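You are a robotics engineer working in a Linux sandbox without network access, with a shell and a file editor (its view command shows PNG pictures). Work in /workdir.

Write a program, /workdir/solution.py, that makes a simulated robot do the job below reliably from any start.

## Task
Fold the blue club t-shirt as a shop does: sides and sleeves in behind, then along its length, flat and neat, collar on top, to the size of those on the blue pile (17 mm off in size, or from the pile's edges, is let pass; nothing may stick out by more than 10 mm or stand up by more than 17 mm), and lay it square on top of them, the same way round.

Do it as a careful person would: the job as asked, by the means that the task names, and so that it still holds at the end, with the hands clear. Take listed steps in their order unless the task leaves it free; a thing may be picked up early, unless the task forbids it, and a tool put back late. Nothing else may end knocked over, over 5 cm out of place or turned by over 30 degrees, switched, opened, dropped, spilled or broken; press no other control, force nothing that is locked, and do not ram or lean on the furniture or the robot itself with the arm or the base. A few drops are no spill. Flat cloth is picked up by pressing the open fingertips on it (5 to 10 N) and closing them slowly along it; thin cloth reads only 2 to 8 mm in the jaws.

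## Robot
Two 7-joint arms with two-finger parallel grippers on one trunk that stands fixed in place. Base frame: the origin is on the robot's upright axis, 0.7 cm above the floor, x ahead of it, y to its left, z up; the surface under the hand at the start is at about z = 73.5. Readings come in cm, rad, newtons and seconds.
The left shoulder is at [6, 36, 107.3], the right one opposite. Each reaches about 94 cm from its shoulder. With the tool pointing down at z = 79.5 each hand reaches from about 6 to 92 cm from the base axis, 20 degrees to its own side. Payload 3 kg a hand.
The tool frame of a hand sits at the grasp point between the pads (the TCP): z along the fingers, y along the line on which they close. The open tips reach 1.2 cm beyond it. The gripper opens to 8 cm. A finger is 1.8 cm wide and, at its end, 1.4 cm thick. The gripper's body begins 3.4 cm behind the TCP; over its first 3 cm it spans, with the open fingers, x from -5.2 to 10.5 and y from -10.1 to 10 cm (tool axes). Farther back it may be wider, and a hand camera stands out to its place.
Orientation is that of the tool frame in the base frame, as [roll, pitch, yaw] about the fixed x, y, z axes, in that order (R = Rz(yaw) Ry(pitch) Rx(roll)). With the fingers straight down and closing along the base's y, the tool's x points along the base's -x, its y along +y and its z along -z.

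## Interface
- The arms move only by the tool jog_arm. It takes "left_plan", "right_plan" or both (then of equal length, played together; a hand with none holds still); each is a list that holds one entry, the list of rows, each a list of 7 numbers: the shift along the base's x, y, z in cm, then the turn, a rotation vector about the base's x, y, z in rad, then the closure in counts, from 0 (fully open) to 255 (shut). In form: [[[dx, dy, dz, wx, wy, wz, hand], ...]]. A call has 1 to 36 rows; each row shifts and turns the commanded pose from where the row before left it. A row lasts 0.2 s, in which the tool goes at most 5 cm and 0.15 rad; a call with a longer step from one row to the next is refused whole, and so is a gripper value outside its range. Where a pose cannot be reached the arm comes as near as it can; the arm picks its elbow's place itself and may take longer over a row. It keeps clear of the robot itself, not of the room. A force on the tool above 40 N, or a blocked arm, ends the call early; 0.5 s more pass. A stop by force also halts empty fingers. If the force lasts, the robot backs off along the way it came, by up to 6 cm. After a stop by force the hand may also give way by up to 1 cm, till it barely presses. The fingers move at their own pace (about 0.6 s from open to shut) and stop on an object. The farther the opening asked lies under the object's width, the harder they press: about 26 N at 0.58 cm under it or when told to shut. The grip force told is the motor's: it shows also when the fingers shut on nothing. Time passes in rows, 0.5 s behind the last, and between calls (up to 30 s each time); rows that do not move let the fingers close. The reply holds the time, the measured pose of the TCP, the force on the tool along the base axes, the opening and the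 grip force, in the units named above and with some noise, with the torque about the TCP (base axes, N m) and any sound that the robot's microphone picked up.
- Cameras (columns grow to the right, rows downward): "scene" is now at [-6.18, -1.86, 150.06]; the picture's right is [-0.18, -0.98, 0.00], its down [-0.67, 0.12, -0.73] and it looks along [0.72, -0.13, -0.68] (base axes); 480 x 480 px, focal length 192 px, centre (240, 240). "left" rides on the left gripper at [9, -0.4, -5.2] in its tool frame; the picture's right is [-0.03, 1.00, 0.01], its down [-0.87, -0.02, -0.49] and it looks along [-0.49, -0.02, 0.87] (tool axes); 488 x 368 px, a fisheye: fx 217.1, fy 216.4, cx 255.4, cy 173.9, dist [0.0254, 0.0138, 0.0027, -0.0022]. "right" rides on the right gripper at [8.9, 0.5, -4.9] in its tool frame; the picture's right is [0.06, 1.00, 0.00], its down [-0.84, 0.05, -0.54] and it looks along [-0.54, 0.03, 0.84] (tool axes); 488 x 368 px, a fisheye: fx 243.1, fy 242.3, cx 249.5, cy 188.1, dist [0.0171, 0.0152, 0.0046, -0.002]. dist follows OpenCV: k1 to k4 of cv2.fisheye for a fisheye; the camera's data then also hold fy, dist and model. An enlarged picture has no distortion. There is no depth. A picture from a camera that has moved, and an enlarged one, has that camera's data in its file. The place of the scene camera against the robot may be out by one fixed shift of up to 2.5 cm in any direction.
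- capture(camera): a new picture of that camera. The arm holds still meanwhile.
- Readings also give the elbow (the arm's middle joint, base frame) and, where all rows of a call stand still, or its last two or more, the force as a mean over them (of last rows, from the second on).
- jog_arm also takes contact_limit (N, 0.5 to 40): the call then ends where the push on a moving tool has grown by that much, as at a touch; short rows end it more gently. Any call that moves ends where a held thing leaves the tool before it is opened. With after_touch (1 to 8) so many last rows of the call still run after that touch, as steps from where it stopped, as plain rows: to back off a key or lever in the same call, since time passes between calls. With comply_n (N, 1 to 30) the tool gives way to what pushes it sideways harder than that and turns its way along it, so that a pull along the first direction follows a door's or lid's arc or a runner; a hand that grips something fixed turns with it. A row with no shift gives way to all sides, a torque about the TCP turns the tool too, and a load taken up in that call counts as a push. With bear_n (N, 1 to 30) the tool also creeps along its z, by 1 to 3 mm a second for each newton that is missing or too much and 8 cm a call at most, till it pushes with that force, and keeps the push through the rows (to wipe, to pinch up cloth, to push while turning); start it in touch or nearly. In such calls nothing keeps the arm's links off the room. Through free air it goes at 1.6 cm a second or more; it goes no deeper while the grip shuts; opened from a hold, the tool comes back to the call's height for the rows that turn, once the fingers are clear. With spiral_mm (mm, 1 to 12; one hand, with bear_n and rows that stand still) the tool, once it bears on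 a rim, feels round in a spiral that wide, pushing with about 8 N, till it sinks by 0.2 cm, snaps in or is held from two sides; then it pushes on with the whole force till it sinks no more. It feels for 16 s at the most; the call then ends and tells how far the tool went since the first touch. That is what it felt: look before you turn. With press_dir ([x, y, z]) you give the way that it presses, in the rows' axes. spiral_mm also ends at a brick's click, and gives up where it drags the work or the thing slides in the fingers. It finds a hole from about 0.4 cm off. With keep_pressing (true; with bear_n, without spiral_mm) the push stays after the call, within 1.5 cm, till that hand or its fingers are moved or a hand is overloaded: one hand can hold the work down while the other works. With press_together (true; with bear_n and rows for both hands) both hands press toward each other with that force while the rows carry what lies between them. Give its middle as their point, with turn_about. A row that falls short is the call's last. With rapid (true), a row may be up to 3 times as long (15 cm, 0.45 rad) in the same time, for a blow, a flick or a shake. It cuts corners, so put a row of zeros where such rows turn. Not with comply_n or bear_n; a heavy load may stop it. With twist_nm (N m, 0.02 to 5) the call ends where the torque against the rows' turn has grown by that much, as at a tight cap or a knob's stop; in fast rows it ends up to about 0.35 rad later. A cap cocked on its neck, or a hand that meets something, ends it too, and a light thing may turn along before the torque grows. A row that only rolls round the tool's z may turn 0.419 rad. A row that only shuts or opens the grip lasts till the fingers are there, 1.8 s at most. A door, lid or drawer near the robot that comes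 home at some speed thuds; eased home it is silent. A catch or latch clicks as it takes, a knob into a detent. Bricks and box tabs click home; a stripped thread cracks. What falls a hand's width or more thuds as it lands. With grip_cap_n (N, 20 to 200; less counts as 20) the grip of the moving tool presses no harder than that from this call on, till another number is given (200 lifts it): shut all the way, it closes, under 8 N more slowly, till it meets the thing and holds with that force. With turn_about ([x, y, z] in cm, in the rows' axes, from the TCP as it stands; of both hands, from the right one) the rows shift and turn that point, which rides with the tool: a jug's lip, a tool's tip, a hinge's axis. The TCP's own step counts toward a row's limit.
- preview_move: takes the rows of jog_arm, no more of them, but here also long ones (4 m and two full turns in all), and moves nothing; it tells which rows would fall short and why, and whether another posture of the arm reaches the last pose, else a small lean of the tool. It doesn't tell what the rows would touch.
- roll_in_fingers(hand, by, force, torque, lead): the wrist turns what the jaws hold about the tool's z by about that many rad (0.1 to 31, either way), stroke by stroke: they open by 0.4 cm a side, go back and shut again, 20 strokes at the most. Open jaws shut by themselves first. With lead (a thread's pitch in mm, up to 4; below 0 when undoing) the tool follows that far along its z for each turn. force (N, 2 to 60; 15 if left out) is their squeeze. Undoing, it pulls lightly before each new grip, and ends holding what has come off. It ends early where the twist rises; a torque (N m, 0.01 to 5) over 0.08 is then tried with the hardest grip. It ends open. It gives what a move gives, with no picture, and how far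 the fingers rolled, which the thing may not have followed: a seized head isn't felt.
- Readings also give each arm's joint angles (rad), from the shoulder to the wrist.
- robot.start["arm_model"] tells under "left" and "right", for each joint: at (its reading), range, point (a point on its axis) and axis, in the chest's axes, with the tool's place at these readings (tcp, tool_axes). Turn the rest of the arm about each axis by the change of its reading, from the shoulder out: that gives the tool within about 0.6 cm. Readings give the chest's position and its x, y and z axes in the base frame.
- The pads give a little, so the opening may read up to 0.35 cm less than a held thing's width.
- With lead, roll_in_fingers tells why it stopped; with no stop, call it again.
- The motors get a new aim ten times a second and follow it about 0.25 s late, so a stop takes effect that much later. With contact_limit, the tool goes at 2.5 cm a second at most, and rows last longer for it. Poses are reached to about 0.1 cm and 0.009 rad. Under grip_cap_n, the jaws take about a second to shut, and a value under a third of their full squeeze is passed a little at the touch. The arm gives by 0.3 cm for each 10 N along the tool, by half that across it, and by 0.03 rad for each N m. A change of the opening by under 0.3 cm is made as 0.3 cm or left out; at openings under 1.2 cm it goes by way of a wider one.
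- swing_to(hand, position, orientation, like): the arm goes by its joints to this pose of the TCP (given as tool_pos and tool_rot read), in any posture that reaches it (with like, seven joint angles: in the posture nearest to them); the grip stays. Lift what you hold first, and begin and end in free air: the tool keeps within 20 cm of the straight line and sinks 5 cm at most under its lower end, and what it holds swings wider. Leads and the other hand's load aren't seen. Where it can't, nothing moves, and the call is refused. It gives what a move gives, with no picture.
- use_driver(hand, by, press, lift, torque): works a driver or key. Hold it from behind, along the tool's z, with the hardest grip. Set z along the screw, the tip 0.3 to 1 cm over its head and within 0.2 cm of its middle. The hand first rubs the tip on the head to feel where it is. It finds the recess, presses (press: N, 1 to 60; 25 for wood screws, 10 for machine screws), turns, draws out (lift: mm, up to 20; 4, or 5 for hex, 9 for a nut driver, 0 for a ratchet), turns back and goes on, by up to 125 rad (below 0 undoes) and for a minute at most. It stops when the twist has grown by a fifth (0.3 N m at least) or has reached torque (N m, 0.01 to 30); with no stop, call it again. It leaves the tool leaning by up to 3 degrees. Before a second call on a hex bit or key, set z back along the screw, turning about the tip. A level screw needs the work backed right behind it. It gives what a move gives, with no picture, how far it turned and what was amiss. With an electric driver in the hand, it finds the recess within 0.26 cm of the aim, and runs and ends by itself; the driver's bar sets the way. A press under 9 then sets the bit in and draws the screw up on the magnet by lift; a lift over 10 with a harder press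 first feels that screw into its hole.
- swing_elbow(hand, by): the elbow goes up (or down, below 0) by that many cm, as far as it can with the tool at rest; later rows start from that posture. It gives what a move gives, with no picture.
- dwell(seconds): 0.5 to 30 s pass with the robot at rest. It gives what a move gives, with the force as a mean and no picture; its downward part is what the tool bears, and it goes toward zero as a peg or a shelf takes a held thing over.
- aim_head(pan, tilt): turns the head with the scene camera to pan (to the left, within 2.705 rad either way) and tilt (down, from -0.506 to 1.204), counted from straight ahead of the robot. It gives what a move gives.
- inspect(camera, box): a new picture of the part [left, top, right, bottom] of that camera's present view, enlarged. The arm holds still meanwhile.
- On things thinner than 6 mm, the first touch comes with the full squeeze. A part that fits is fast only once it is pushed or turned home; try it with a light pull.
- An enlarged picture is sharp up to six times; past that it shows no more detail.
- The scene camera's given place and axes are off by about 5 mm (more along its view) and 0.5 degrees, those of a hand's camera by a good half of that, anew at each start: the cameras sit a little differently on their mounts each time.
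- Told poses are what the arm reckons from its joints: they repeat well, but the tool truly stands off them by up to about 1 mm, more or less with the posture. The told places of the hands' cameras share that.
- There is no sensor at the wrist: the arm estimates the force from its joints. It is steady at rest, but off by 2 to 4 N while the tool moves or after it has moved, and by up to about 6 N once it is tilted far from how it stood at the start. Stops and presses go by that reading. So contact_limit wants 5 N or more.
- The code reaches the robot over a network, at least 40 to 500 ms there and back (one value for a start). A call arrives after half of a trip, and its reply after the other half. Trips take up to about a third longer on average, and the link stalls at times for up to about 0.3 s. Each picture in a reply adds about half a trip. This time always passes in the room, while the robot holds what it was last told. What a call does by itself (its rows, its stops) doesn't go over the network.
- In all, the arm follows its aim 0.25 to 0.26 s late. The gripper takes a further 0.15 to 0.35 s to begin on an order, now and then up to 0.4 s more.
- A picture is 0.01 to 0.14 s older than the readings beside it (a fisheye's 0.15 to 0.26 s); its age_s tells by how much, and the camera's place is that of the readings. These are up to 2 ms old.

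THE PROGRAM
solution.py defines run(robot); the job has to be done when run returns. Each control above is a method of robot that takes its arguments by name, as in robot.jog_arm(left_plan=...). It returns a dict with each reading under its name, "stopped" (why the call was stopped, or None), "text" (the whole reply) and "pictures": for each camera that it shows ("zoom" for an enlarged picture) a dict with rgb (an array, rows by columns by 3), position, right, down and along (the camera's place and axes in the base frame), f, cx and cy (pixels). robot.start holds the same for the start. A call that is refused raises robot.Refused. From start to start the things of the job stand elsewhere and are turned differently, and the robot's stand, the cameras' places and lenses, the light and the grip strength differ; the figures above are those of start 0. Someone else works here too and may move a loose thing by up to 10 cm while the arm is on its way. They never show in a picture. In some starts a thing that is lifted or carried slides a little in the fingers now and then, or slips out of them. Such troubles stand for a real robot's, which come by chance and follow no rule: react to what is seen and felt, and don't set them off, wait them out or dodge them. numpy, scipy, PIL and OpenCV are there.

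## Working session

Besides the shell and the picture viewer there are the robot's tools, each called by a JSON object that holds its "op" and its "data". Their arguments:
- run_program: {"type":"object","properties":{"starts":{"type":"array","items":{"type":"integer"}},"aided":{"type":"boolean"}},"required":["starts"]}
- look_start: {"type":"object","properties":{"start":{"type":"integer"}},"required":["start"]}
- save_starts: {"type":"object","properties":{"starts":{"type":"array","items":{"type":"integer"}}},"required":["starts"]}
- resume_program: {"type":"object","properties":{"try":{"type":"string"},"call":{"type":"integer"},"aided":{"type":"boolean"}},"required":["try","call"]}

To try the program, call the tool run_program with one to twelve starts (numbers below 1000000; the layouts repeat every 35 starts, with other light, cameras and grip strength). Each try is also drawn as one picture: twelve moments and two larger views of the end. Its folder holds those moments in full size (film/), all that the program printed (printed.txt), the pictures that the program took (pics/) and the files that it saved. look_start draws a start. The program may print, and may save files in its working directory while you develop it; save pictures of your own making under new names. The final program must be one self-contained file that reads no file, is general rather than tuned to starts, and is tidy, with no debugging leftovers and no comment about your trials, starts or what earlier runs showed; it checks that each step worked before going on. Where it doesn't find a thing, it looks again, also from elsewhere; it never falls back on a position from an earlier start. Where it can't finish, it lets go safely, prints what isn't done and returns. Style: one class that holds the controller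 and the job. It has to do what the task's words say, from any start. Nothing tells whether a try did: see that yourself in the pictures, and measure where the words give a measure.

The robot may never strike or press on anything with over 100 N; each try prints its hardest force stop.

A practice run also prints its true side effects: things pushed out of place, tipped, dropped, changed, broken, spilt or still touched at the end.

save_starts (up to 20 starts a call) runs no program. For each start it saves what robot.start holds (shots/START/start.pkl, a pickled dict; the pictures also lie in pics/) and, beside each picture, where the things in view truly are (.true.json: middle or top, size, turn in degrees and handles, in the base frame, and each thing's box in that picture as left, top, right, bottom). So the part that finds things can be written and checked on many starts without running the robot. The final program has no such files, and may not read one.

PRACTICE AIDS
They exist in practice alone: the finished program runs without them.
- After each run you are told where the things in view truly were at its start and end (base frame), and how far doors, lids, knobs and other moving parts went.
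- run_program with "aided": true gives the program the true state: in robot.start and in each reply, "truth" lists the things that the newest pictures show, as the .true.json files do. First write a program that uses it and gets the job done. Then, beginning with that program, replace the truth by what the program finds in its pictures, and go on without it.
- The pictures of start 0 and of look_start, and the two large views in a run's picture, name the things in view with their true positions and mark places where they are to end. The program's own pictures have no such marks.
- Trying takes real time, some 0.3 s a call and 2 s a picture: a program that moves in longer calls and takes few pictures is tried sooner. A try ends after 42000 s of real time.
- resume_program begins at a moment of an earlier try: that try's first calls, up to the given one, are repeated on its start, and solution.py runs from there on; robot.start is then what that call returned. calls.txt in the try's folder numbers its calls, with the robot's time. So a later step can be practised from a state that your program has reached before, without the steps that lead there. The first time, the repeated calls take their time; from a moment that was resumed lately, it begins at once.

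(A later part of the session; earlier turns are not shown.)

```bash
cd /workdir && sed -n 1,420p dev/main.py
```

```text
"""Folds the club t-shirt as a shop does and lays it on the pile.

Lengths are in cm and angles in rad. A pose is [x, y, height over the table,
yaw, lean x, lean y], where the lean is the way the fingers point off the
vertical. On a piece of cloth, v runs from its near end along it, u to its left.
"""
from contextlib import suppress
from itertools import cycle
from types import SimpleNamespace

import cv2
import numpy as np
from scipy import ndimage, stats
from scipy.spatial.transform import Rotation

HANDS = ("left", "right")
SIDE = {"left": 1, "right": -1}
OTHER = {"left": "right", "right": "left"}
SHOULDER = {hand: np.array([6.0, 36.0 * SIDE[hand], 107.3]) for hand in HANDS}
FINGERS_DOWN = Rotation.from_matrix(np.diag([-1.0, 1.0, -1.0]))
FINGER_TIP = 1.2                    # beyond the TCP
WRIST_BACK, WRIST_OFFSET = 20.7, 8.8
WRIST_NEAREST, WRIST_FARTHEST = 24.5, 70.8
WRIST_RANGE = 2.7                   # of the yaw, either way
EASY_REACH = 77.0                   # how far ahead both hands still work upright
ROUGH_TABLE_Z = 73.5
MOST_ROWS = 36                      # in one call

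SCALE = 5                           # pixels per cm in the plan views
PLAN_CORNER = np.array([10.0, -80.0])
PLAN = PLAN_CORNER + np.dstack(np.meshgrid(np.arange(105 * SCALE), np.arange(160 * SCALE))) / SCALE

# The rough cut of the shirt as u, v: hem, armpit, cuff, sleeve's tip, shoulder, collar, neck.
HALF_CUT = np.array([[15.5, 0], [15.5, 25], [19, 24.5], [24, 33], [15, 39.5], [5, 43.5], [0, 42.4]])
CUT = np.vstack([HALF_CUT, HALF_CUT[::-1] * [-1, 1]])
CORNERS = {"hem": CUT[[0, -1]], "sleeves": CUT[[3, -4]]}

TOLERANCE = 1.7                     # in size, and from the pile's edges
NARROWER = np.array([0.2, 2.4])     # than the pile, at the sleeves and at the hem
FOLD_LOSS = np.array([1.8, 0.7])    # width that the bend and the pinch take up there
SLACK = 0.9                         # how far pinched cloth gives before the folded shirt follows
FRICTION_RADIUS = 7.5               # of the folded shirt: the arm on which friction resists a turn


def unit(vector):
    return np.asarray(vector, float) / (np.linalg.norm(vector) + 1e-12)


def heading(angle):
    return np.array([np.cos(angle), np.sin(angle)])


def bearing(vector):
    return np.arctan2(vector[1], vector[0])


def left_of(vector):
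    return np.array([-vector[1], vector[0]])


def wrap(angle):
    return (angle + np.pi) % (2 * np.pi) - np.pi


def disc(radius):
    return cv2.getStructuringElement(cv2.MORPH_ELLIPSE, (2 * round(radius * SCALE) + 1,) * 2)


def blurred(plan, radius):
    return cv2.GaussianBlur(plan, (0, 0), radius * SCALE)


class ShirtFolder:
    """The controller and the job. A step that has not worked raises RuntimeError."""

    def __init__(self, robot):
        self.robot = robot
        self.state = dict(robot.start)
        self.closure = {hand: 0 for hand in HANDS}
        self.table = ROUGH_TABLE_Z
        self.ahead = None           # square to the table's near edge
        self.near = None            # the near edge, along `ahead`
        self.mat = None             # where the free table ends on the left
        self.origin = None          # where the middle of the spread shirt's hem belongs
        self.pile = None
        self.shirt_at = None
        self.misses = 0             # pinches in a row that caught nothing

    # ------------------------------------------------------------------ motion

    def call(self, name, **arguments):
        try:
            reply = getattr(self.robot, name)(**arguments)
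        except self.robot.Refused as refusal:
            raise RuntimeError(f"{name} was refused: {refusal}") from refusal
        self.state.update(reply)
        return reply

    def tool(self, hand):
        return (np.array(self.state[f"{hand}_tool_pos"], float),
                Rotation.from_euler("xyz", self.state[f"{hand}_tool_rot"]))

    @staticmethod
    def easy_yaw(hand, xy):
        """The yaw in the middle of the wrist's range."""
        return bearing(np.asarray(xy)[:2] - SHOULDER[hand][:2]) - SIDE[hand] * np.pi / 4

    def pose(self, hand, xy, height, camera, lean=(0, 0)):
        """The pose with the hand's camera on the side `camera`, as far as the wrist turns."""
        middle = self.easy_yaw(hand, xy)
        yaw = middle + np.clip(wrap(bearing(camera) + np.pi - middle), -WRIST_RANGE, WRIST_RANGE)
        return np.array([*xy, height, yaw, *lean], float)

    def now(self, hand):
        position, rotation = self.tool(hand)
        fingers = rotation.apply([0, 0, 1])
        lean = unit(fingers[:2]) * np.arccos(np.clip(-fingers[2], -1, 1))
        camera = (Rotation.from_rotvec([lean[1], -lean[0], 0]).inv() * rotation).apply([1, 0, 0])
        model = self.state["arm_model"][hand]
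        wrist = self.state[f"{hand}_joint angles"][6] - np.mean(model["range"][6])
        rough = self.easy_yaw(hand, position) + SIDE[hand] * wrist
        yaw = rough + wrap(bearing(-camera) - rough)
        return np.array([*position[:2], position[2] - self.table, yaw, *lean])

    @staticmethod
    def rotation(pose):
        return (Rotation.from_rotvec([pose[5], -pose[4], 0])
                * Rotation.from_rotvec([0, 0, pose[3]]) * FINGERS_DOWN)

    def stretch(self, hand, pose):
        """How far the wrist is from the shoulder."""
        fingers = self.rotation(pose).apply([0, 0, 1])
        wrist = pose[:3] + [0, 0, self.table] - WRIST_BACK * fingers - SHOULDER[hand]
        return np.hypot(wrist @ fingers, np.linalg.norm(np.cross(wrist, fingers)) - WRIST_OFFSET)

    def reaches(self, hand, pose):
        return WRIST_NEAREST < self.stretch(hand, pose) < WRIST_FARTHEST

    def leant(self, hand, pose, way=None):
        """The pose, leaning as much as the reach demands: along the arm, unless a way is given."""
        way = unit(pose[:2] - SHOULDER[hand][:2]) if way is None else way
        for extra in np.arange(0, 0.86, 0.02) * np.sign(self.stretch(hand, pose) - WRIST_NEAREST):
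            leaning = pose + [0, 0, 0, 0, *(extra * way)]
            if self.reaches(hand, leaning):
                break
        return leaning

    def frame(self, hand, pose):
        """The position and the rotation that stand for a pose."""
        pose = self.leant(hand, pose)
        return pose[:3] + [0, 0, self.table], self.rotation(pose)

    def grip(self, hand, xy, camera):
        """A pose on flat cloth. It leans only about the closing line, so that both tips touch."""
        pose = self.pose(hand, xy, 1.8, camera)
        if self.reaches(hand, pose):
            return pose
        outward = bearing(xy - SHOULDER[hand][:2])
        for freedom in (0.8, 0.5, 0.25, 0):
            way = heading(outward + np.clip(wrap(bearing(camera) - outward), -freedom, freedom))
            pose = self.leant(hand, self.pose(hand, xy, 1.8, way), way)
            if np.linalg.norm(pose[4:]) < 0.4:
                break
        return pose

    def rows(self, waypoints, step, coarseness=1):
        """The rows that take the hands through waypoints, each a dict of poses by hand."""
        hands = list(waypoints[0])
        last = {hand: self.now(hand) for hand in hands}
        frames = [[self.tool(hand) for hand in hands]]
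        for goal in waypoints:
            change = {hand: goal[hand] - last[hand] for hand in hands}
            parts = self.parts(change.values(), step * coarseness, 0.14 * coarseness)
            frames += [[self.frame(hand, last[hand] + change[hand] * (part + 1) / parts)
                        for hand in hands] for part in range(parts)]
            last = goal
        rows = {hand: [] for hand in hands}
        for before, after in zip(frames, frames[1:]):
            change = [np.r_[b[0] - a[0], (b[1] * a[1].inv()).as_rotvec()]
                      for a, b in zip(before, after)]
            parts = self.parts(change, 4.99 * coarseness, 0.149 * coarseness)
            for hand, shift in zip(hands, change):
                rows[hand] += [[*(shift / parts), self.closure[hand]]] * parts
        return rows

    @staticmethod
    def plans(rows, first=0):
        return {f"{hand}_plan": [np.array(plan[first:first + MOST_ROWS], float).tolist()]
                for hand, plan in rows.items()}

    def feasible(self, *waypoints):
        """Whether the arms would get through the waypoints without falling short."""
        reply = self.call("preview_move", **self.plans(self.rows(waypoints, 4.8, 6)))
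        return "fall short" not in reply["text"]

    def move(self, *waypoints, step=4.8, **options):
        """Takes the hands through waypoints, and tells whether a touch ended the move."""
        holding = [hand for hand in HANDS if self.holds(hand)]
        stopped = self.play(self.rows(waypoints, step), **options)
        if not all(self.holds(hand) for hand in holding):
            raise RuntimeError("the cloth slipped out of the fingers")
        if stopped and "contact_limit" not in options:
            raise RuntimeError(f"the arm was stopped: {stopped}")
        return stopped

    @staticmethod
    def parts(changes, step, turn):
        """Into how many rows these changes of pose have to be cut."""
        return int(np.ceil(max(max(np.linalg.norm(change[:3]) / step,
                                   np.linalg.norm(change[3:]) / turn, 1) for change in changes)))

    def play(self, rows, **options):
        """Sends rows to the arms, and tells why they were stopped, if they were."""
        for first in range(0, len(next(iter(rows.values()))), MOST_ROWS):
            reply = self.call("jog_arm", **self.plans(rows, first), **options)
            if "out of reach" in reply["text"]:
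                raise RuntimeError("a pose was out of reach")
            if reply["stopped"]:
                return reply["stopped"]
        return None

    def set_opening(self, hands, opening):
        """Sets the opening for the rows that follow."""
        for hand in hands:
            self.closure[hand] = round(255 * (1 - opening / 8))

    def stand(self, hands, rows=1, **options):
        return self.play({hand: [[0] * 6 + [self.closure[hand]]] * rows for hand in hands}, **options)

    def holds(self, hand):
        return self.closure[hand] == 255 and self.state[f"{hand}_gripper_width"] > 0.08

    def spot(self, ahead, left):
        """A place in the working area."""
        return self.origin + ahead * self.ahead + left * left_of(self.ahead)

    def rest_pose(self, hand):
        """Out of the other hand's way; on the right no farther out than the pile."""
        leftward = left_of(self.ahead)
        ahead = (SHOULDER[hand][:2] - self.origin) @ self.ahead + 52
        side = 36 if hand == "left" else max(-36, (self.pile.centre - self.origin) @ leftward + 3)
        return self.pose(hand, self.spot(ahead, side), 30, SIDE[hand] * leftward)

    def rest(self, hands=HANDS):
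        self.travel({hand: self.rest_pose(hand) for hand in hands})

    def travel(self, goal):
        """Takes empty hands through free air, with a second try in a better posture."""
        try:
            self.move(goal)
        except RuntimeError:
            self.raise_elbows(goal)
            self.move(goal)
        self.raise_elbows(goal)

    def raise_elbows(self, hands):
        """Brings arms that have drifted sideways back upright, clear of the wall and each other."""
        for hand in hands:
            position, rotation = self.tool(hand)
            wrist = position - WRIST_BACK * rotation.apply([0, 0, 1]) - SHOULDER[hand]
            elbow = self.state[f"{hand}_elbow"] - SHOULDER[hand]
            joints = np.array(self.state[f"{hand}_joint angles"])
            if np.abs(joints[[2, 4]]).max() > 1.3 or abs(elbow[:2] @ left_of(unit(wrist[:2]))) > 4:
                joints[[0, 1, 2, 4]] = -SIDE[hand] * bearing(wrist), joints[1] * np.cos(joints[2]), 0, 0
                with suppress(RuntimeError):
                    self.call("swing_to", hand=hand, position=position.tolist(), like=joints.tolist(),
                              orientation=list(self.state[f"{hand}_tool_rot"]))

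    @staticmethod
    def raised(poses, *heights):
        """The poses higher up: all by one height, or each by its own."""
        return {hand: pose + [0, 0, by, 0, 0, 0] for (hand, pose), by in zip(poses.items(), cycle(heights))}

    def lifted(self, by, hands=HANDS):
        return self.raised({hand: self.now(hand) for hand in hands}, by)

    def press(self, grips, opening, view, force):
        """Sets the fingertips on the cloth at the given poses, if it still lies as in `view`."""
        self.set_opening(grips, opening)
        if view is not None:
            self.move(self.raised(grips, 9, 4))
            hand = next(iter(grips))
            close = self.plan_view(self.picture(hand))
            around = close.seen & (np.linalg.norm(PLAN - grips[hand][:2], axis=2) < 6)
            if np.mean(close.cloth[around] != view.cloth[around]) > 0.25:
                raise RuntimeError("the shirt was moved")
        self.move(self.raised(grips, 9, 4), *(self.raised(grips, by) for by in (2, 0.7, 0)))
        self.stand(grips, rows=5, bear_n=force)

    def pinch(self, grips, opening, view=None, force=6, **while_closing):
        self.press(grips, opening, view, force)
        self.set_opening(grips, 0)
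        for _ in range(3):
            if not self.stand(grips, **while_closing):
                break
        if not all(self.holds(hand) for hand in grips):
            self.misses += 1
            self.release(grips, opening, rise=5)
            raise RuntimeError("the pinch caught no cloth")
        self.misses = 0

    def inset(self, usual):
        """How far inside the outline to pinch: deeper after a miss."""
        return usual + 0.6 * (self.misses % 4)

    def release(self, hands, opening=3.3, drift=(0, 0), rise=8.5):
        """Opens the fingers and draws them up out of the cloth."""
        self.set_opening(hands, opening)
        self.stand(hands)
        with suppress(RuntimeError):
            self.move({hand: self.now(hand) + [*drift, 4, 0, 0, 0] for hand in hands},
                      {hand: self.now(hand) + [*drift, rise, 0, 0, 0] for hand in hands})

    def let_go(self):
        """Lowers whatever is still held onto the working area and frees the hands."""
        holding = [hand for hand in HANDS if self.holds(hand)]
        idle = [hand for hand in HANDS if hand not in holding[-1:]]
        self.release(idle)
        self.rest(idle)
        for hand in holding[-1:]:
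            pose = self.now(hand)
            self.move({hand: np.r_[self.spot(20, 0), max(pose[2], 8), pose[3], 0, 0]},
                      {hand: np.r_[self.spot(20, 12 * SIDE[hand]), 5, pose[3], 0, 0]})
            self.release([hand])
            self.rest([hand])

    # ------------------------------------------------------------------ vision

    def picture(self, camera):
        """A picture once the arms have settled, with each pixel's blueness against the room's grey."""
        self.call("dwell", seconds=0.7)
        shot = dict(self.call("capture", camera=camera)["pictures"][camera])
        colour = cv2.GaussianBlur(shot["rgb"].astype(np.float32), (0, 0), 0.7) + 6
        blueness = np.log(colour[..., 2] / colour[..., 0])
        lit = colour.sum(axis=2) > 50
        greyish = lit & (blueness < np.percentile(blueness[lit], 25) + 0.3)
        shot["blueness"] = np.where(lit, blueness - np.median(blueness[greyish]), 0)
        shot["brightness"] = np.log(colour.sum(axis=2))
        if camera in HANDS:
            shot["gripper"] = (*self.tool(camera), self.state[f"{camera}_gripper_width"])
        return shot

    @staticmethod
    def segment(shot, points):
        """What a picture shows on a grid of points in space."""
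        rays = points - shot["position"]
        x, y, z = (rays @ shot[axis] for axis in ("right", "down", "along"))
        if shot.get("model") == "fisheye":
            radius = np.hypot(x, y) + 1e-9
            angle = np.arctan2(radius, z)
            gain = angle * np.polyval([*shot["dist"][::-1], 1], angle ** 2) / radius
        else:
            gain = 1 / np.maximum(z, 1e-3)
        column = (shot["cx"] + shot["f"] * x * gain).astype(np.float32)
        row = (shot["cy"] + shot.get("fy", shot["f"]) * y * gain).astype(np.float32)
        rows, columns = shot["blueness"].shape
        seen = (z > 0) & (column > 0) & (column < columns - 1) & (row > 0) & (row < rows - 1)
        if "gripper" in shot:
            position, rotation, opening = shot["gripper"]
            eye, ways = rotation.inv().apply(shot["position"] - position), rays @ rotation.as_matrix()
            at_fingers = eye + ways * (eye[0] - 1) / np.maximum(-ways[..., :1], 1e-3)
            in_gap = np.abs(at_fingers[..., 1]) < 0.4 * opening - 0.5
            seen &= at_fingers[..., 2] > np.where(in_gap, -1.2, 1.6)
        blueness = cv2.remap(shot["blueness"], column, row, cv2.INTER_LINEAR) * seen
        blue = cv2.morphologyEx(np.uint8(blueness > 0.36), cv2.MORPH_CLOSE, disc(0.6))
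        cloth = ndimage.binary_fill_holes(blue)
        emblem = cv2.morphologyEx(np.uint8(cloth & (blueness < 0.12)), cv2.MORPH_OPEN, disc(0.4))
        return SimpleNamespace(seen=seen, blueness=blueness, cloth=cloth, emblem=emblem > 0,
                               brightness=cv2.remap(shot["brightness"], column, row, cv2.INTER_LINEAR))

    def plan_view(self, shot, height=0.4):
        """The picture as a plan of what lies at this height over the free table."""
        view = self.segment(shot, np.dstack([PLAN, np.full(PLAN.shape[:2], self.table + height)]))
        if self.mat is not None:
            view.cloth &= PLAN @ left_of(self.ahead) < self.mat
            view.emblem &= view.cloth
        return view

    def picture_from_above(self, xy, height=41, shift=(0, 0)):
        """A picture by the right hand's camera from above a place, or shifted from there."""
        camera = heading(bearing(xy - SHOULDER["right"][:2]) - 0.6)
        goal = {"right": self.pose("right", xy - 6.3 * camera + shift, height, camera, 0.4 * camera)}
        if self.origin is not None:
            goal["left"] = self.rest_pose("left")
        self.travel(goal)
        return self.picture("right")

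    def relief(self, centre):
        """A picture from above a place, and a plan of the cloth's heights around it.

        Each height is the one at which three pictures agree best on the cloth's grain.
        """
        shots = [self.picture_from_above(centre, 27, shift) for shift in ((6, 6), (6, -5), (0, 0))]
        window = ndimage.find_objects(np.int8(np.abs(PLAN - centre).max(axis=2) < 17))[0]
        levels, agreement, cloth = np.arange(0, 11, 0.1), [], []
        for level in levels:
            grid = np.insert(PLAN[window], 2, self.table + level, axis=2)
            views = [self.segment(shot, grid) for shot in shots]
            grains = [view.brightness - blurred(view.brightness, 0.4) for view in views]
            grain = sum(grain / np.sqrt(blurred(grain ** 2, 0.4) + 1e-5) for grain in grains)
            agreement.append(blurred(grain ** 2, 0.8))
            cloth.append(np.all([view.cloth for view in views], axis=0))
        best = ndimage.median_filter(np.argmax(agreement, axis=0), 7)
        heights = np.zeros(PLAN.shape[:2])
        heights[window] = levels[best] * np.take_along_axis(np.array(cloth), best[None], 0)[0]
        return shots[-1], cv2.morphologyEx(heights, cv2.MORPH_OPEN, disc(0.4))

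    @staticmethod
    def height_at(heights, place, radius=4):
        return np.median(heights[np.linalg.norm(PLAN - place, axis=2) < radius])

    @staticmethod
    def patches(mask, least):
        """The connected parts of a mask with at least this area, the largest first."""
        labels, _ = ndimage.label(mask)
        areas = np.bincount(labels.ravel())[1:] / SCALE ** 2
        return [labels == index + 1 for index in np.argsort(-areas) if areas[index] >= least]

    @staticmethod
    def tips(mask, radius, bluntest=0.4):
```

```bash
cd /workdir && sed -n 420,830p dev/main.py
```

```text
    def tips(mask, radius, bluntest=0.4):
        """The corners of an outline, the sharpest first, each with its outward direction."""
        outline = max(cv2.findContours(mask.astype(np.uint8), cv2.RETR_EXTERNAL,
                                       cv2.CHAIN_APPROX_NONE)[0], key=len)[:, 0]
        fill = cv2.filter2D(mask.astype(np.float32), -1, disc(radius) / disc(radius).sum())
        fill = fill[outline[:, 1], outline[:, 0]]
        inside, found = PLAN[mask], []
        for index in np.argsort(fill):
            point = PLAN_CORNER + outline[index] / SCALE
            if found and fill[index] > bluntest:
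                break
            if all(np.linalg.norm(point - tip.point) > 4 for tip in found):
                around = inside[np.linalg.norm(inside - point, axis=1) < radius]
                found.append(SimpleNamespace(point=point, out=unit(point - around.mean(axis=0))))
        return found

    @staticmethod
    def sample(mask, points):
        column, row = np.moveaxis((points - PLAN_CORNER) * SCALE, -1, 0)
        return ndimage.map_coordinates(mask.astype(np.float32), [row, column], order=0)

    def borders(self, mask, centre, axis, stations):
        """How far the cloth goes to the left and to the right of stations on a line."""
        ticks = np.arange(0, 32, 0.1)
        reaches = []
        for side in (1, -1):
            cloth = self.sample(mask, centre + np.asarray(stations, float)[:, None, None] * axis
                                + side * ticks[:, None] * left_of(axis))
            reaches.append(np.cumprod(cloth, axis=1).sum(axis=1) * 0.1 - 0.05)
        return dict(zip(HANDS, reaches))

    def measure(self, mask, centre, axis):
        """Place, direction and size of a piece of cloth whose sides are straight up to the armpits."""
        for _ in range(3):
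            back, front = self.borders(mask, centre, left_of(axis), np.linspace(-6, 6, 25)).values()
            back, front = np.median(back), np.percentile(front, 90)
            stations = np.linspace(2 - back, min(front - 3.5, 23 - back), 40)
            left, right = self.borders(mask, centre, axis, stations).values()
            slope = stats.theilslopes((left - right) / 2, stations)[0]
            offset = np.median((left - right) / 2 - slope * stations)
            centre = centre + offset * left_of(axis)
            axis = unit(axis + slope * left_of(axis))
            centre = centre + (front - back) / 2 * axis
        length = back + front
        return SimpleNamespace(mask=mask, centre=centre, axis=axis, foot=centre - length / 2 * axis,
                               length=length, width=np.median(left + right),
                               middle=PLAN[mask].mean(axis=0))

    @staticmethod
    def place(piece, u, v):
        return piece.foot + u * left_of(piece.axis) + v * piece.axis

    def ends(self, piece, stations):
        """v of the near and of the far outline of a piece at these u."""
        back, front = self.borders(piece.mask, piece.centre, left_of(piece.axis), stations).values()
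        return piece.length / 2 - back, piece.length / 2 + front

    @staticmethod
    def extreme(piece, u, v, inset=0.0):
        """The piece's outermost point in the direction (u, v), moved inward by `inset`."""
        way = unit(u * left_of(piece.axis) + v * piece.axis)
        points = PLAN[piece.mask]
        return points[points @ way > (points @ way).max() - 0.2].mean(axis=0) - inset * way

    # ---------------------------------------------------------------- the room

    def survey(self):
        """Finds the table's height and edges, the pile and the shirt, and a place to work."""
        self.call("aim_head", pan=0.0, tilt=0.8)
        for x, lean in ((47, -0.25), (47, -0.5), (58, -0.35)):
            self.move({hand: self.pose(hand, [x, 23 * SIDE[hand]], 33, [-1, 0], [lean, 0])
                       for hand in HANDS})
            shots = [self.picture(camera) for camera in ("right", "left", "scene")]
            if self.find_edges(shots):
                break
        else:
            raise RuntimeError("the table's edges were not found")
        self.touch_table(shots)
        self.find_edges(shots)
        self.find_pile(shots)
        self.choose_origin()
        self.shirt_at = self.spot(20, 0)

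    def choose_origin(self):
        """Puts the working area before the robot, between the mat and the pile."""
        pile, leftward = self.pile, left_of(self.ahead)
        pile_edge = pile.centre @ leftward + (abs(pile.axis @ leftward) * pile.length
                                              + abs(pile.axis @ self.ahead) * pile.width) / 2
        before_robot = -max(self.near + 21, 58) * self.ahead[1]
        side = min(max(min(before_robot, self.mat - 31), pile_edge + 28), self.mat - 28)
        hem = max(self.near + 1.5, (38.5 - side * leftward[0]) / self.ahead[0])
        self.origin = hem * self.ahead + side * leftward

    def find_edges(self, shots):
        """Finds the table's wooden edges: the near one, and the one beside the mat on the left."""
        wood, seen = np.zeros(PLAN.shape[:2]), np.zeros(PLAN.shape[:2], bool)
        for shot in shots:
            view = self.plan_view(shot, 0)
            new = view.seen & ~seen & (np.abs(PLAN[..., 1] - shot["position"][1]) < shot["position"][2] - self.table)
            browner = cv2.morphologyEx(np.minimum(view.blueness, 0), cv2.MORPH_BLACKHAT, disc(2.4))
            wood[new], seen = np.clip((browner[new] - 0.04) / 0.14, 0, 1), seen | new
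        found, best = (wood > 0) & (np.abs(PLAN[..., 1]) < 50), 0
        for angle in np.radians(np.arange(-25, 25, 0.25)):
            counts = np.histogram(PLAN[found] @ heading(angle), 250, (15, 65), weights=wood[found])[0]
            line = -ndimage.gaussian_laplace(counts, 2)
            if line.max() > best:
                best, self.ahead, self.near = line.max(), heading(angle), 15.5 + 0.2 * line.argmax()
        if best < 10:
            return False
        along, across = PLAN @ self.ahead - self.near, PLAN @ left_of(self.ahead)
        top = (along > 2) & (along < 18) & seen
        wood, across = wood[top], across[top]
        for border in np.arange(0, 62, 0.5):
            strip = np.abs(across - border) < 0.5
            if strip.any() and wood[strip].mean() > 0.5:
                self.mat = border
                return True
        return False

    def touch_table(self, shots):
        """Feels the table's height with the left hand, on a bare spot."""
        cloth = np.any([self.plan_view(shot).cloth for shot in shots], axis=0)
        along, across = PLAN @ self.ahead, PLAN @ left_of(self.ahead)
        room = np.minimum(ndimage.distance_transform_edt(~cloth) / SCALE, self.mat + 4 - across)
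        room[(np.abs(along - max(self.near + 7, 46)) > 3) | (np.abs(PLAN[..., 1] - 22) > 14)] = 0
        spot = PLAN[np.unravel_index(room.argmax(), room.shape)]
        over, low, under = ({"left": self.pose("left", spot, height, [-1, 0])}
                            for height in (30, 4.8, -2))
        self.move(over, low)
        if not self.move(under, step=0.14, contact_limit=6):
            raise RuntimeError("the table was not felt")
        self.table = self.tool("left")[0][2] - FINGER_TIP
        self.move(over, {"left": self.pose("left", [56, 46], 30, [0, 1])})

    def emblems(self, view):
        """The printed fishes in a view: each one's middle and the way to its collar."""
        found = []
        for patch in self.patches(view.emblem, 12):
            centre = PLAN[patch].mean(axis=0)
            spread, axes = np.linalg.eigh(np.cov(PLAN[patch].T))
            if spread[1] > 16 or not 2 < spread[1] / spread[0] < 12:
                continue
            axis = axes[:, 0]
            v, u = (PLAN - centre) @ axis, (PLAN - centre) @ left_of(axis)
            beside = (np.abs(u) < 4) & (np.abs(v) > 2.8) & (np.abs(v) < 7)
            if view.cloth[beside].mean() > 0.95:
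                lettering_ahead = (view.blueness[beside & (v > 0)].mean()
                                   < view.blueness[beside & (v < 0)].mean())
                found.append((centre, -axis if lettering_ahead else axis))
        return found

    def emblem_near(self, shot, height, place):
        return min(self.emblems(self.plan_view(shot, height)), default=None,
                   key=lambda emblem: np.linalg.norm(emblem[0] - place))

    def find_pile(self, shots):
        """Finds the pile by its emblem."""
        views = [self.plan_view(shot, 4) for shot in shots]
        guesses = [centre for view in views for centre, _ in self.emblems(view)]
        guesses += sorted((PLAN[patch].mean(axis=0) for view in views
                           for patch in self.patches(view.cloth, 40)), key=lambda place: place[1])
        for guess in guesses:
            emblem = self.emblem_near(self.picture_from_above(guess, 36), 4, guess)
            if emblem is not None:
                shot, heights = self.relief(emblem[0])
                self.pile = self.folded_shirt(shot, self.height_at(heights, emblem[0]), emblem[0])
            if self.pile is not None:
                return
        raise RuntimeError("the pile was not found")

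    def folded_shirt(self, shot, height, near):
        """Measures the folded shirt whose emblem lies at this height, nearest to a place."""
        found = self.emblem_near(shot, height, near)
        if found is None:
            return None
        emblem, axis = found
        piece = self.measure(self.plan_view(shot, height - 0.7).cloth, emblem, axis)
        piece.emblem, piece.emblem_axis, piece.height = emblem, axis, height
        return piece if 12 < piece.width < 24 and 16 < piece.length < 30 else None

    def look_at_pile(self):
        """Measures the pile anew, as it may have been moved."""
        for height in (28, 38, 28):
            above = self.pile.centre
            pile = self.folded_shirt(self.picture_from_above(above, height), self.pile.height, above)
            if pile is not None:
                self.pile = pile
                self.choose_origin()
                if np.linalg.norm(pile.centre - above) < 3:
                    return
        raise RuntimeError("the pile was not found again")

    def shirt_in(self, view):
        """The largest piece of cloth that is not the pile, or None."""
        offsets = PLAN - self.pile.centre
        on_pile = ((np.abs(offsets @ self.pile.axis) < self.pile.length / 2 + 1.5)
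                   & (np.abs(offsets @ left_of(self.pile.axis)) < self.pile.width / 2 + 1.5))
        beyond_pile = offsets @ left_of(self.ahead) < 0
        return next(iter(self.patches(view.cloth & ~on_pile & ~beyond_pile, 120)), None)

    def look_at_shirt(self, height=0.4):
        """A plan view from above the shirt, and the shirt's measures in it."""
        for _ in range(4):
            shot = self.picture_from_above(self.shirt_at - 3.5 * self.ahead)
            emblem = self.emblem_near(shot, self.pile.height, self.pile.emblem)
            if emblem is not None and 2.5 < np.linalg.norm(emblem[0] - self.pile.emblem) < 15:
                self.look_at_pile()
            view = self.plan_view(shot, height)
            mask = self.shirt_in(view)
            if mask is None:
                mask = self.shirt_in(self.plan_view(self.picture("scene")))
                self.shirt_at = self.spot(20, 0) if mask is None else PLAN[mask].mean(axis=0)
                continue
            above, self.shirt_at = self.shirt_at, PLAN[mask].mean(axis=0)
            whole = view.seen[ndimage.binary_dilation(mask, iterations=2)].all()
            if np.linalg.norm(self.shirt_at - above) < (8 if whole else 2):
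                return view, self.measure(mask, self.shirt_at, self.ahead)
        raise RuntimeError("the shirt was not found")

    # --------------------------------------------------------------- spreading

    def recognise(self, shirt):
        """Fits the cut, folded once across the table, to the outline.

        Gives how well it fits, the way from hem to collar, and the corners that lie open.
        """
        size, middle = 72, np.array([0, 21])
        row, column = np.mgrid[:size + 16, :size + 16] - (size + 16) / 2
        frames = [np.array([left_of(axis), axis]) for axis in
                  (heading(bearing(self.ahead) + turn) for turn in np.linspace(-0.3, 0.3, 5))]
        outlines = [self.sample(shirt.mask, shirt.middle + np.dstack([column, row]) @ frame)
                    for frame in frames]
        best = SimpleNamespace(match=0)
        for angle in np.linspace(0, 2 * np.pi, 60, endpoint=False):
            turn = np.array([heading(angle), left_of(heading(angle))])
            whole = cv2.fillPoly(np.zeros((4 * size,) * 2, np.float32),
                                 [np.int32(4 * ((CUT - middle) @ turn + size / 2))], 1)[::4, ::4]
            for crease in range(0, 29, 2):
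                line = size // 2 + crease
                folded = whole * (np.arange(size) < line)[:, None]
                flap = slice(2 * line - size, line)
                folded[flap] = np.maximum(folded[flap], whole[:line - 1:-1])
                for frame, outline in zip(frames, outlines):
                    _, shared, _, at = cv2.minMaxLoc(cv2.matchTemplate(outline, folded, cv2.TM_CCORR))
                    match = shared / (outline.sum() + folded.sum() - shared)
                    if match > best.match:
                        best = SimpleNamespace(match=match, turn=turn, crease=crease, frame=frame,
                                               shift=np.array(at) - 8, axis=turn[1] @ frame)
        tips = self.tips(shirt.mask, 4, 0.43) if best.match > 0.8 else []
        for name, corners in CORNERS.items():
            corners = (corners - middle) @ best.turn
            corners[:, 1] = best.crease - np.abs(best.crease - corners[:, 1])
            found = []
            for corner in shirt.middle + (corners + best.shift) @ best.frame:
                found += [tip for tip in tips if np.linalg.norm(tip.point - corner) < 6][:1]
            setattr(best, name, sorted(found, key=lambda tip: -tip.point @ left_of(self.ahead)))
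        return best

    def body_is_flat(self, shirt):
        """Whether the body is straight and at its full length, with the hem's corners out."""
        sides = self.borders(shirt.mask, shirt.foot, shirt.axis, np.linspace(4, 20, 17))
        missing = [(self.place(shirt, side * shirt.width / 2, 0) - self.extreme(shirt, side, -1))
                   @ unit(side * left_of(shirt.axis) - shirt.axis) for side in (1, -1)]
        drops = shirt.length - self.ends(shirt, [13, -13])[1]
        return (1.19 < shirt.length / shirt.width < 1.46 and shirt.length > 38.5
                and all(np.abs(side - shirt.width / 2).max() < 1.3 for side in sides.values())
                and max(missing) < 2 and drops.min() > 1.5 and drops.max() < 5.5
                and shirt.foot @ self.ahead > self.near - 1)

    def sleeve_reach(self, shirt, side):
        """How far a sleeve's tip is out, in lengths of the shirt; 0.8 is all the way."""
        tip = self.extreme(shirt, side, 0.3) - shirt.foot
        return (side * tip @ left_of(shirt.axis) + 0.3 * tip @ shirt.axis) / shirt.length

    def offset(self, shirt):
        """How far the chest lies to the left of the working area's middle."""
        return (self.place(shirt, 0, 30) - self.origin) @ left_of(self.ahead)

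    def spread(self):
        """Works the shirt from any state till it lies flat on its face, hem toward the robot."""
        picker, unrolled, tugged = "left", 0, 0
        for _ in range(30):
            try:
                holding = [hand for hand in HANDS if self.holds(hand)]
                if holding:
                    picker = holding[-1]
                    self.draw_out(picker)
                    self.pinch_far_corner(picker)
                    self.lay_hanging_side_out()
                view, shirt = self.look_at_shirt()
                sleeves = [self.sleeve_reach(shirt, side) for side in (1, -1)]
                face_up = (view.emblem & shirt.mask).sum() > 8 * SCALE ** 2
                if not self.is_unfolded(shirt):
                    self.unfold(view, shirt, OTHER[picker])
                elif face_up and shirt.foot @ self.ahead > self.near:
                    self.flip(view, shirt)
                elif self.offset(shirt) > 6:
                    self.slide(view, shirt, -1)
                elif face_up or not self.body_is_flat(shirt):
                    unrolled = tugged = 0
                    self.lay_by_shoulders(view, shirt)
                elif min(sleeves) < 0.775 and sum(sleeves) > unrolled + 0.02:
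                    self.slide(view, shirt, min(12, self.mat - 18 - self.origin @ left_of(self.ahead)))
                    unrolled = sum(sleeves)
                elif not -5 < self.offset(shirt) < 2.5:
                    self.slide(view, shirt, -1)
                elif tugged + 0.5 < shirt.length < 1.325 * shirt.width:
                    tugged = shirt.length
                    self.tug(view, shirt)
                elif shirt.length < 1.28 * shirt.width:
                    unrolled = tugged = 0
                    self.lay_by_shoulders(view, shirt)
                else:
                    return view, shirt
            except RuntimeError as setback:
                print(f"Spreading goes on after a setback: {setback}.")
                holding = [hand for hand in HANDS if self.holds(hand)]
                self.release([hand for hand in HANDS if hand not in holding[-1:]])
        raise RuntimeError("the shirt could not be spread out")

    def is_unfolded(self, shirt):
        """Whether the outline is that of the cut, collar away; the hem may hang over the edge."""
        corners = np.array([self.place(shirt, u, v + shirt.length - CUT[:, 1].max()) for u, v in CUT])
        cut = cv2.fillPoly(np.zeros(PLAN.shape[:2]), [np.int32((corners - PLAN_CORNER) * SCALE)], 1) > 0
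        on_table = PLAN @ self.ahead > self.near
        return (cut & shirt.mask)[on_table].sum() > 0.82 * (cut | shirt.mask)[on_table].sum()

    def unfold(self, view, shirt, hand):
        """Takes up the hem if it lies open, else the sleeves, else one corner with `hand`."""
        fit = self.recognise(shirt)
        if self.take_corners(view, fit.hem, 0):
            self.lay_by_hem(self.span())
        elif self.take_corners(view, fit.sleeves, np.pi / 2):
            self.lay_hanging_side_out()
        elif shirt.mask.sum() > 600 * SCALE ** 2:
            self.pick(view, shirt, hand, lambda point: -point @ self.ahead)
        else:
            self.pick(view, shirt, hand,
                      lambda point: np.mean(np.linalg.norm(PLAN[shirt.mask] - point, axis=1) > 11))

    def take_corners(self, view, tips, splay):
        """Pinches a left and a right corner, and tells whether the arms could get there.

        `splay` is how far the cameras turn outward from the robot's side.
        """
        if self.misses > 1 or len(tips) < 2 or np.linalg.norm(tips[0].point - tips[1].point) < 20:
            return False
        back = bearing(left_of(tips[0].point - tips[1].point))
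        grips = {hand: self.grip(hand, tip.point - self.inset(1.6) * tip.out, heading(back - SIDE[hand] * splay))
                 for hand, tip in zip(HANDS, tips)}
        if not (all(self.in_reach(hand, grip[:2]) for hand, grip in grips.items())
                and self.feasible(self.on_own_sides(grips), grips, self.raised(grips, 12))):
            return False
        self.move(self.on_own_sides(grips))
        self.pinch(grips, 3.3, view)
        return True

    def in_reach(self, hand, point):
        return np.linalg.norm(point - SHOULDER[hand][:2]) < 85.5 and point @ self.ahead > self.near + 0.5

    def pick(self, view, shirt, hand, merit):
        """Takes the tip with the greatest merit that is in reach, with `hand` if it can."""
        for tip in sorted(self.tips(shirt.mask, 6), key=lambda tip: -merit(tip.point)):
            point = tip.point - self.inset(1.8) * tip.out
            for taker in (hand, OTHER[hand]):
                if self.in_reach(taker, point):
                    self.rest([OTHER[taker]])
                    self.pinch({taker: self.grip(taker, point, tip.out) + [0, 0, 0.3, 0, 0, 0]}, 5, view)
                    return
        raise RuntimeError("no part of the shirt is in reach")

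    def pair(self, ahead, height, span, camera, left=0):
        """Both hands side by side, no farther ahead than they reach.

        `camera` is how far their cameras turn outward from ahead.
        """
        poses = {hand: self.pose(hand, self.spot(ahead, left + SIDE[hand] * span / 2), height,
                                 heading(bearing(self.ahead) + SIDE[hand] * camera)) for hand in HANDS}
        while not all(self.reaches(hand, self.leant(hand, pose)) for hand, pose in poses.items()):
            for pose in poses.values():
                pose[:2] -= 0.2 * self.ahead
        return poses

    def span(self):
        return np.linalg.norm(self.tool("left")[0] - self.tool("right")[0])

    def draw_out(self, hand):
        """Lets the shirt hang from one hand, then trails its lowest corners out on the table."""
        other, side = OTHER[hand], SIDE[hand]
        outward = side * left_of(self.ahead)
        away = self.rest_pose(other)
        watching = self.pose(other, self.spot(16, -10 * side), 24, -outward)

        def holding(left, height):
            return self.pose(hand, self.spot(16, left * side), height, outward)

        start = self.now(hand)
        start[2] = max(start[2], 18)
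        self.move({hand: start, other: away}, {hand: holding(-12, 54), other: away})
        self.move({hand: holding(-5, 48), other: away}, {hand: holding(10, 37), other: away},
                  {hand: holding(30, 22), other: watching})

    def pinch_far_corner(self, hand):
        """The free hand takes one of the farthest trailing corners.

        Behind a sleeve trail a corner of the hem and, away from the robot, the other sleeve.
        """
        other, held = OTHER[hand], self.now(hand)[:2]
        mask = self.shirt_in(self.plan_view(self.picture(other), 0.7))
        if mask is None:
            raise RuntimeError("the trailing shirt was not seen")
```

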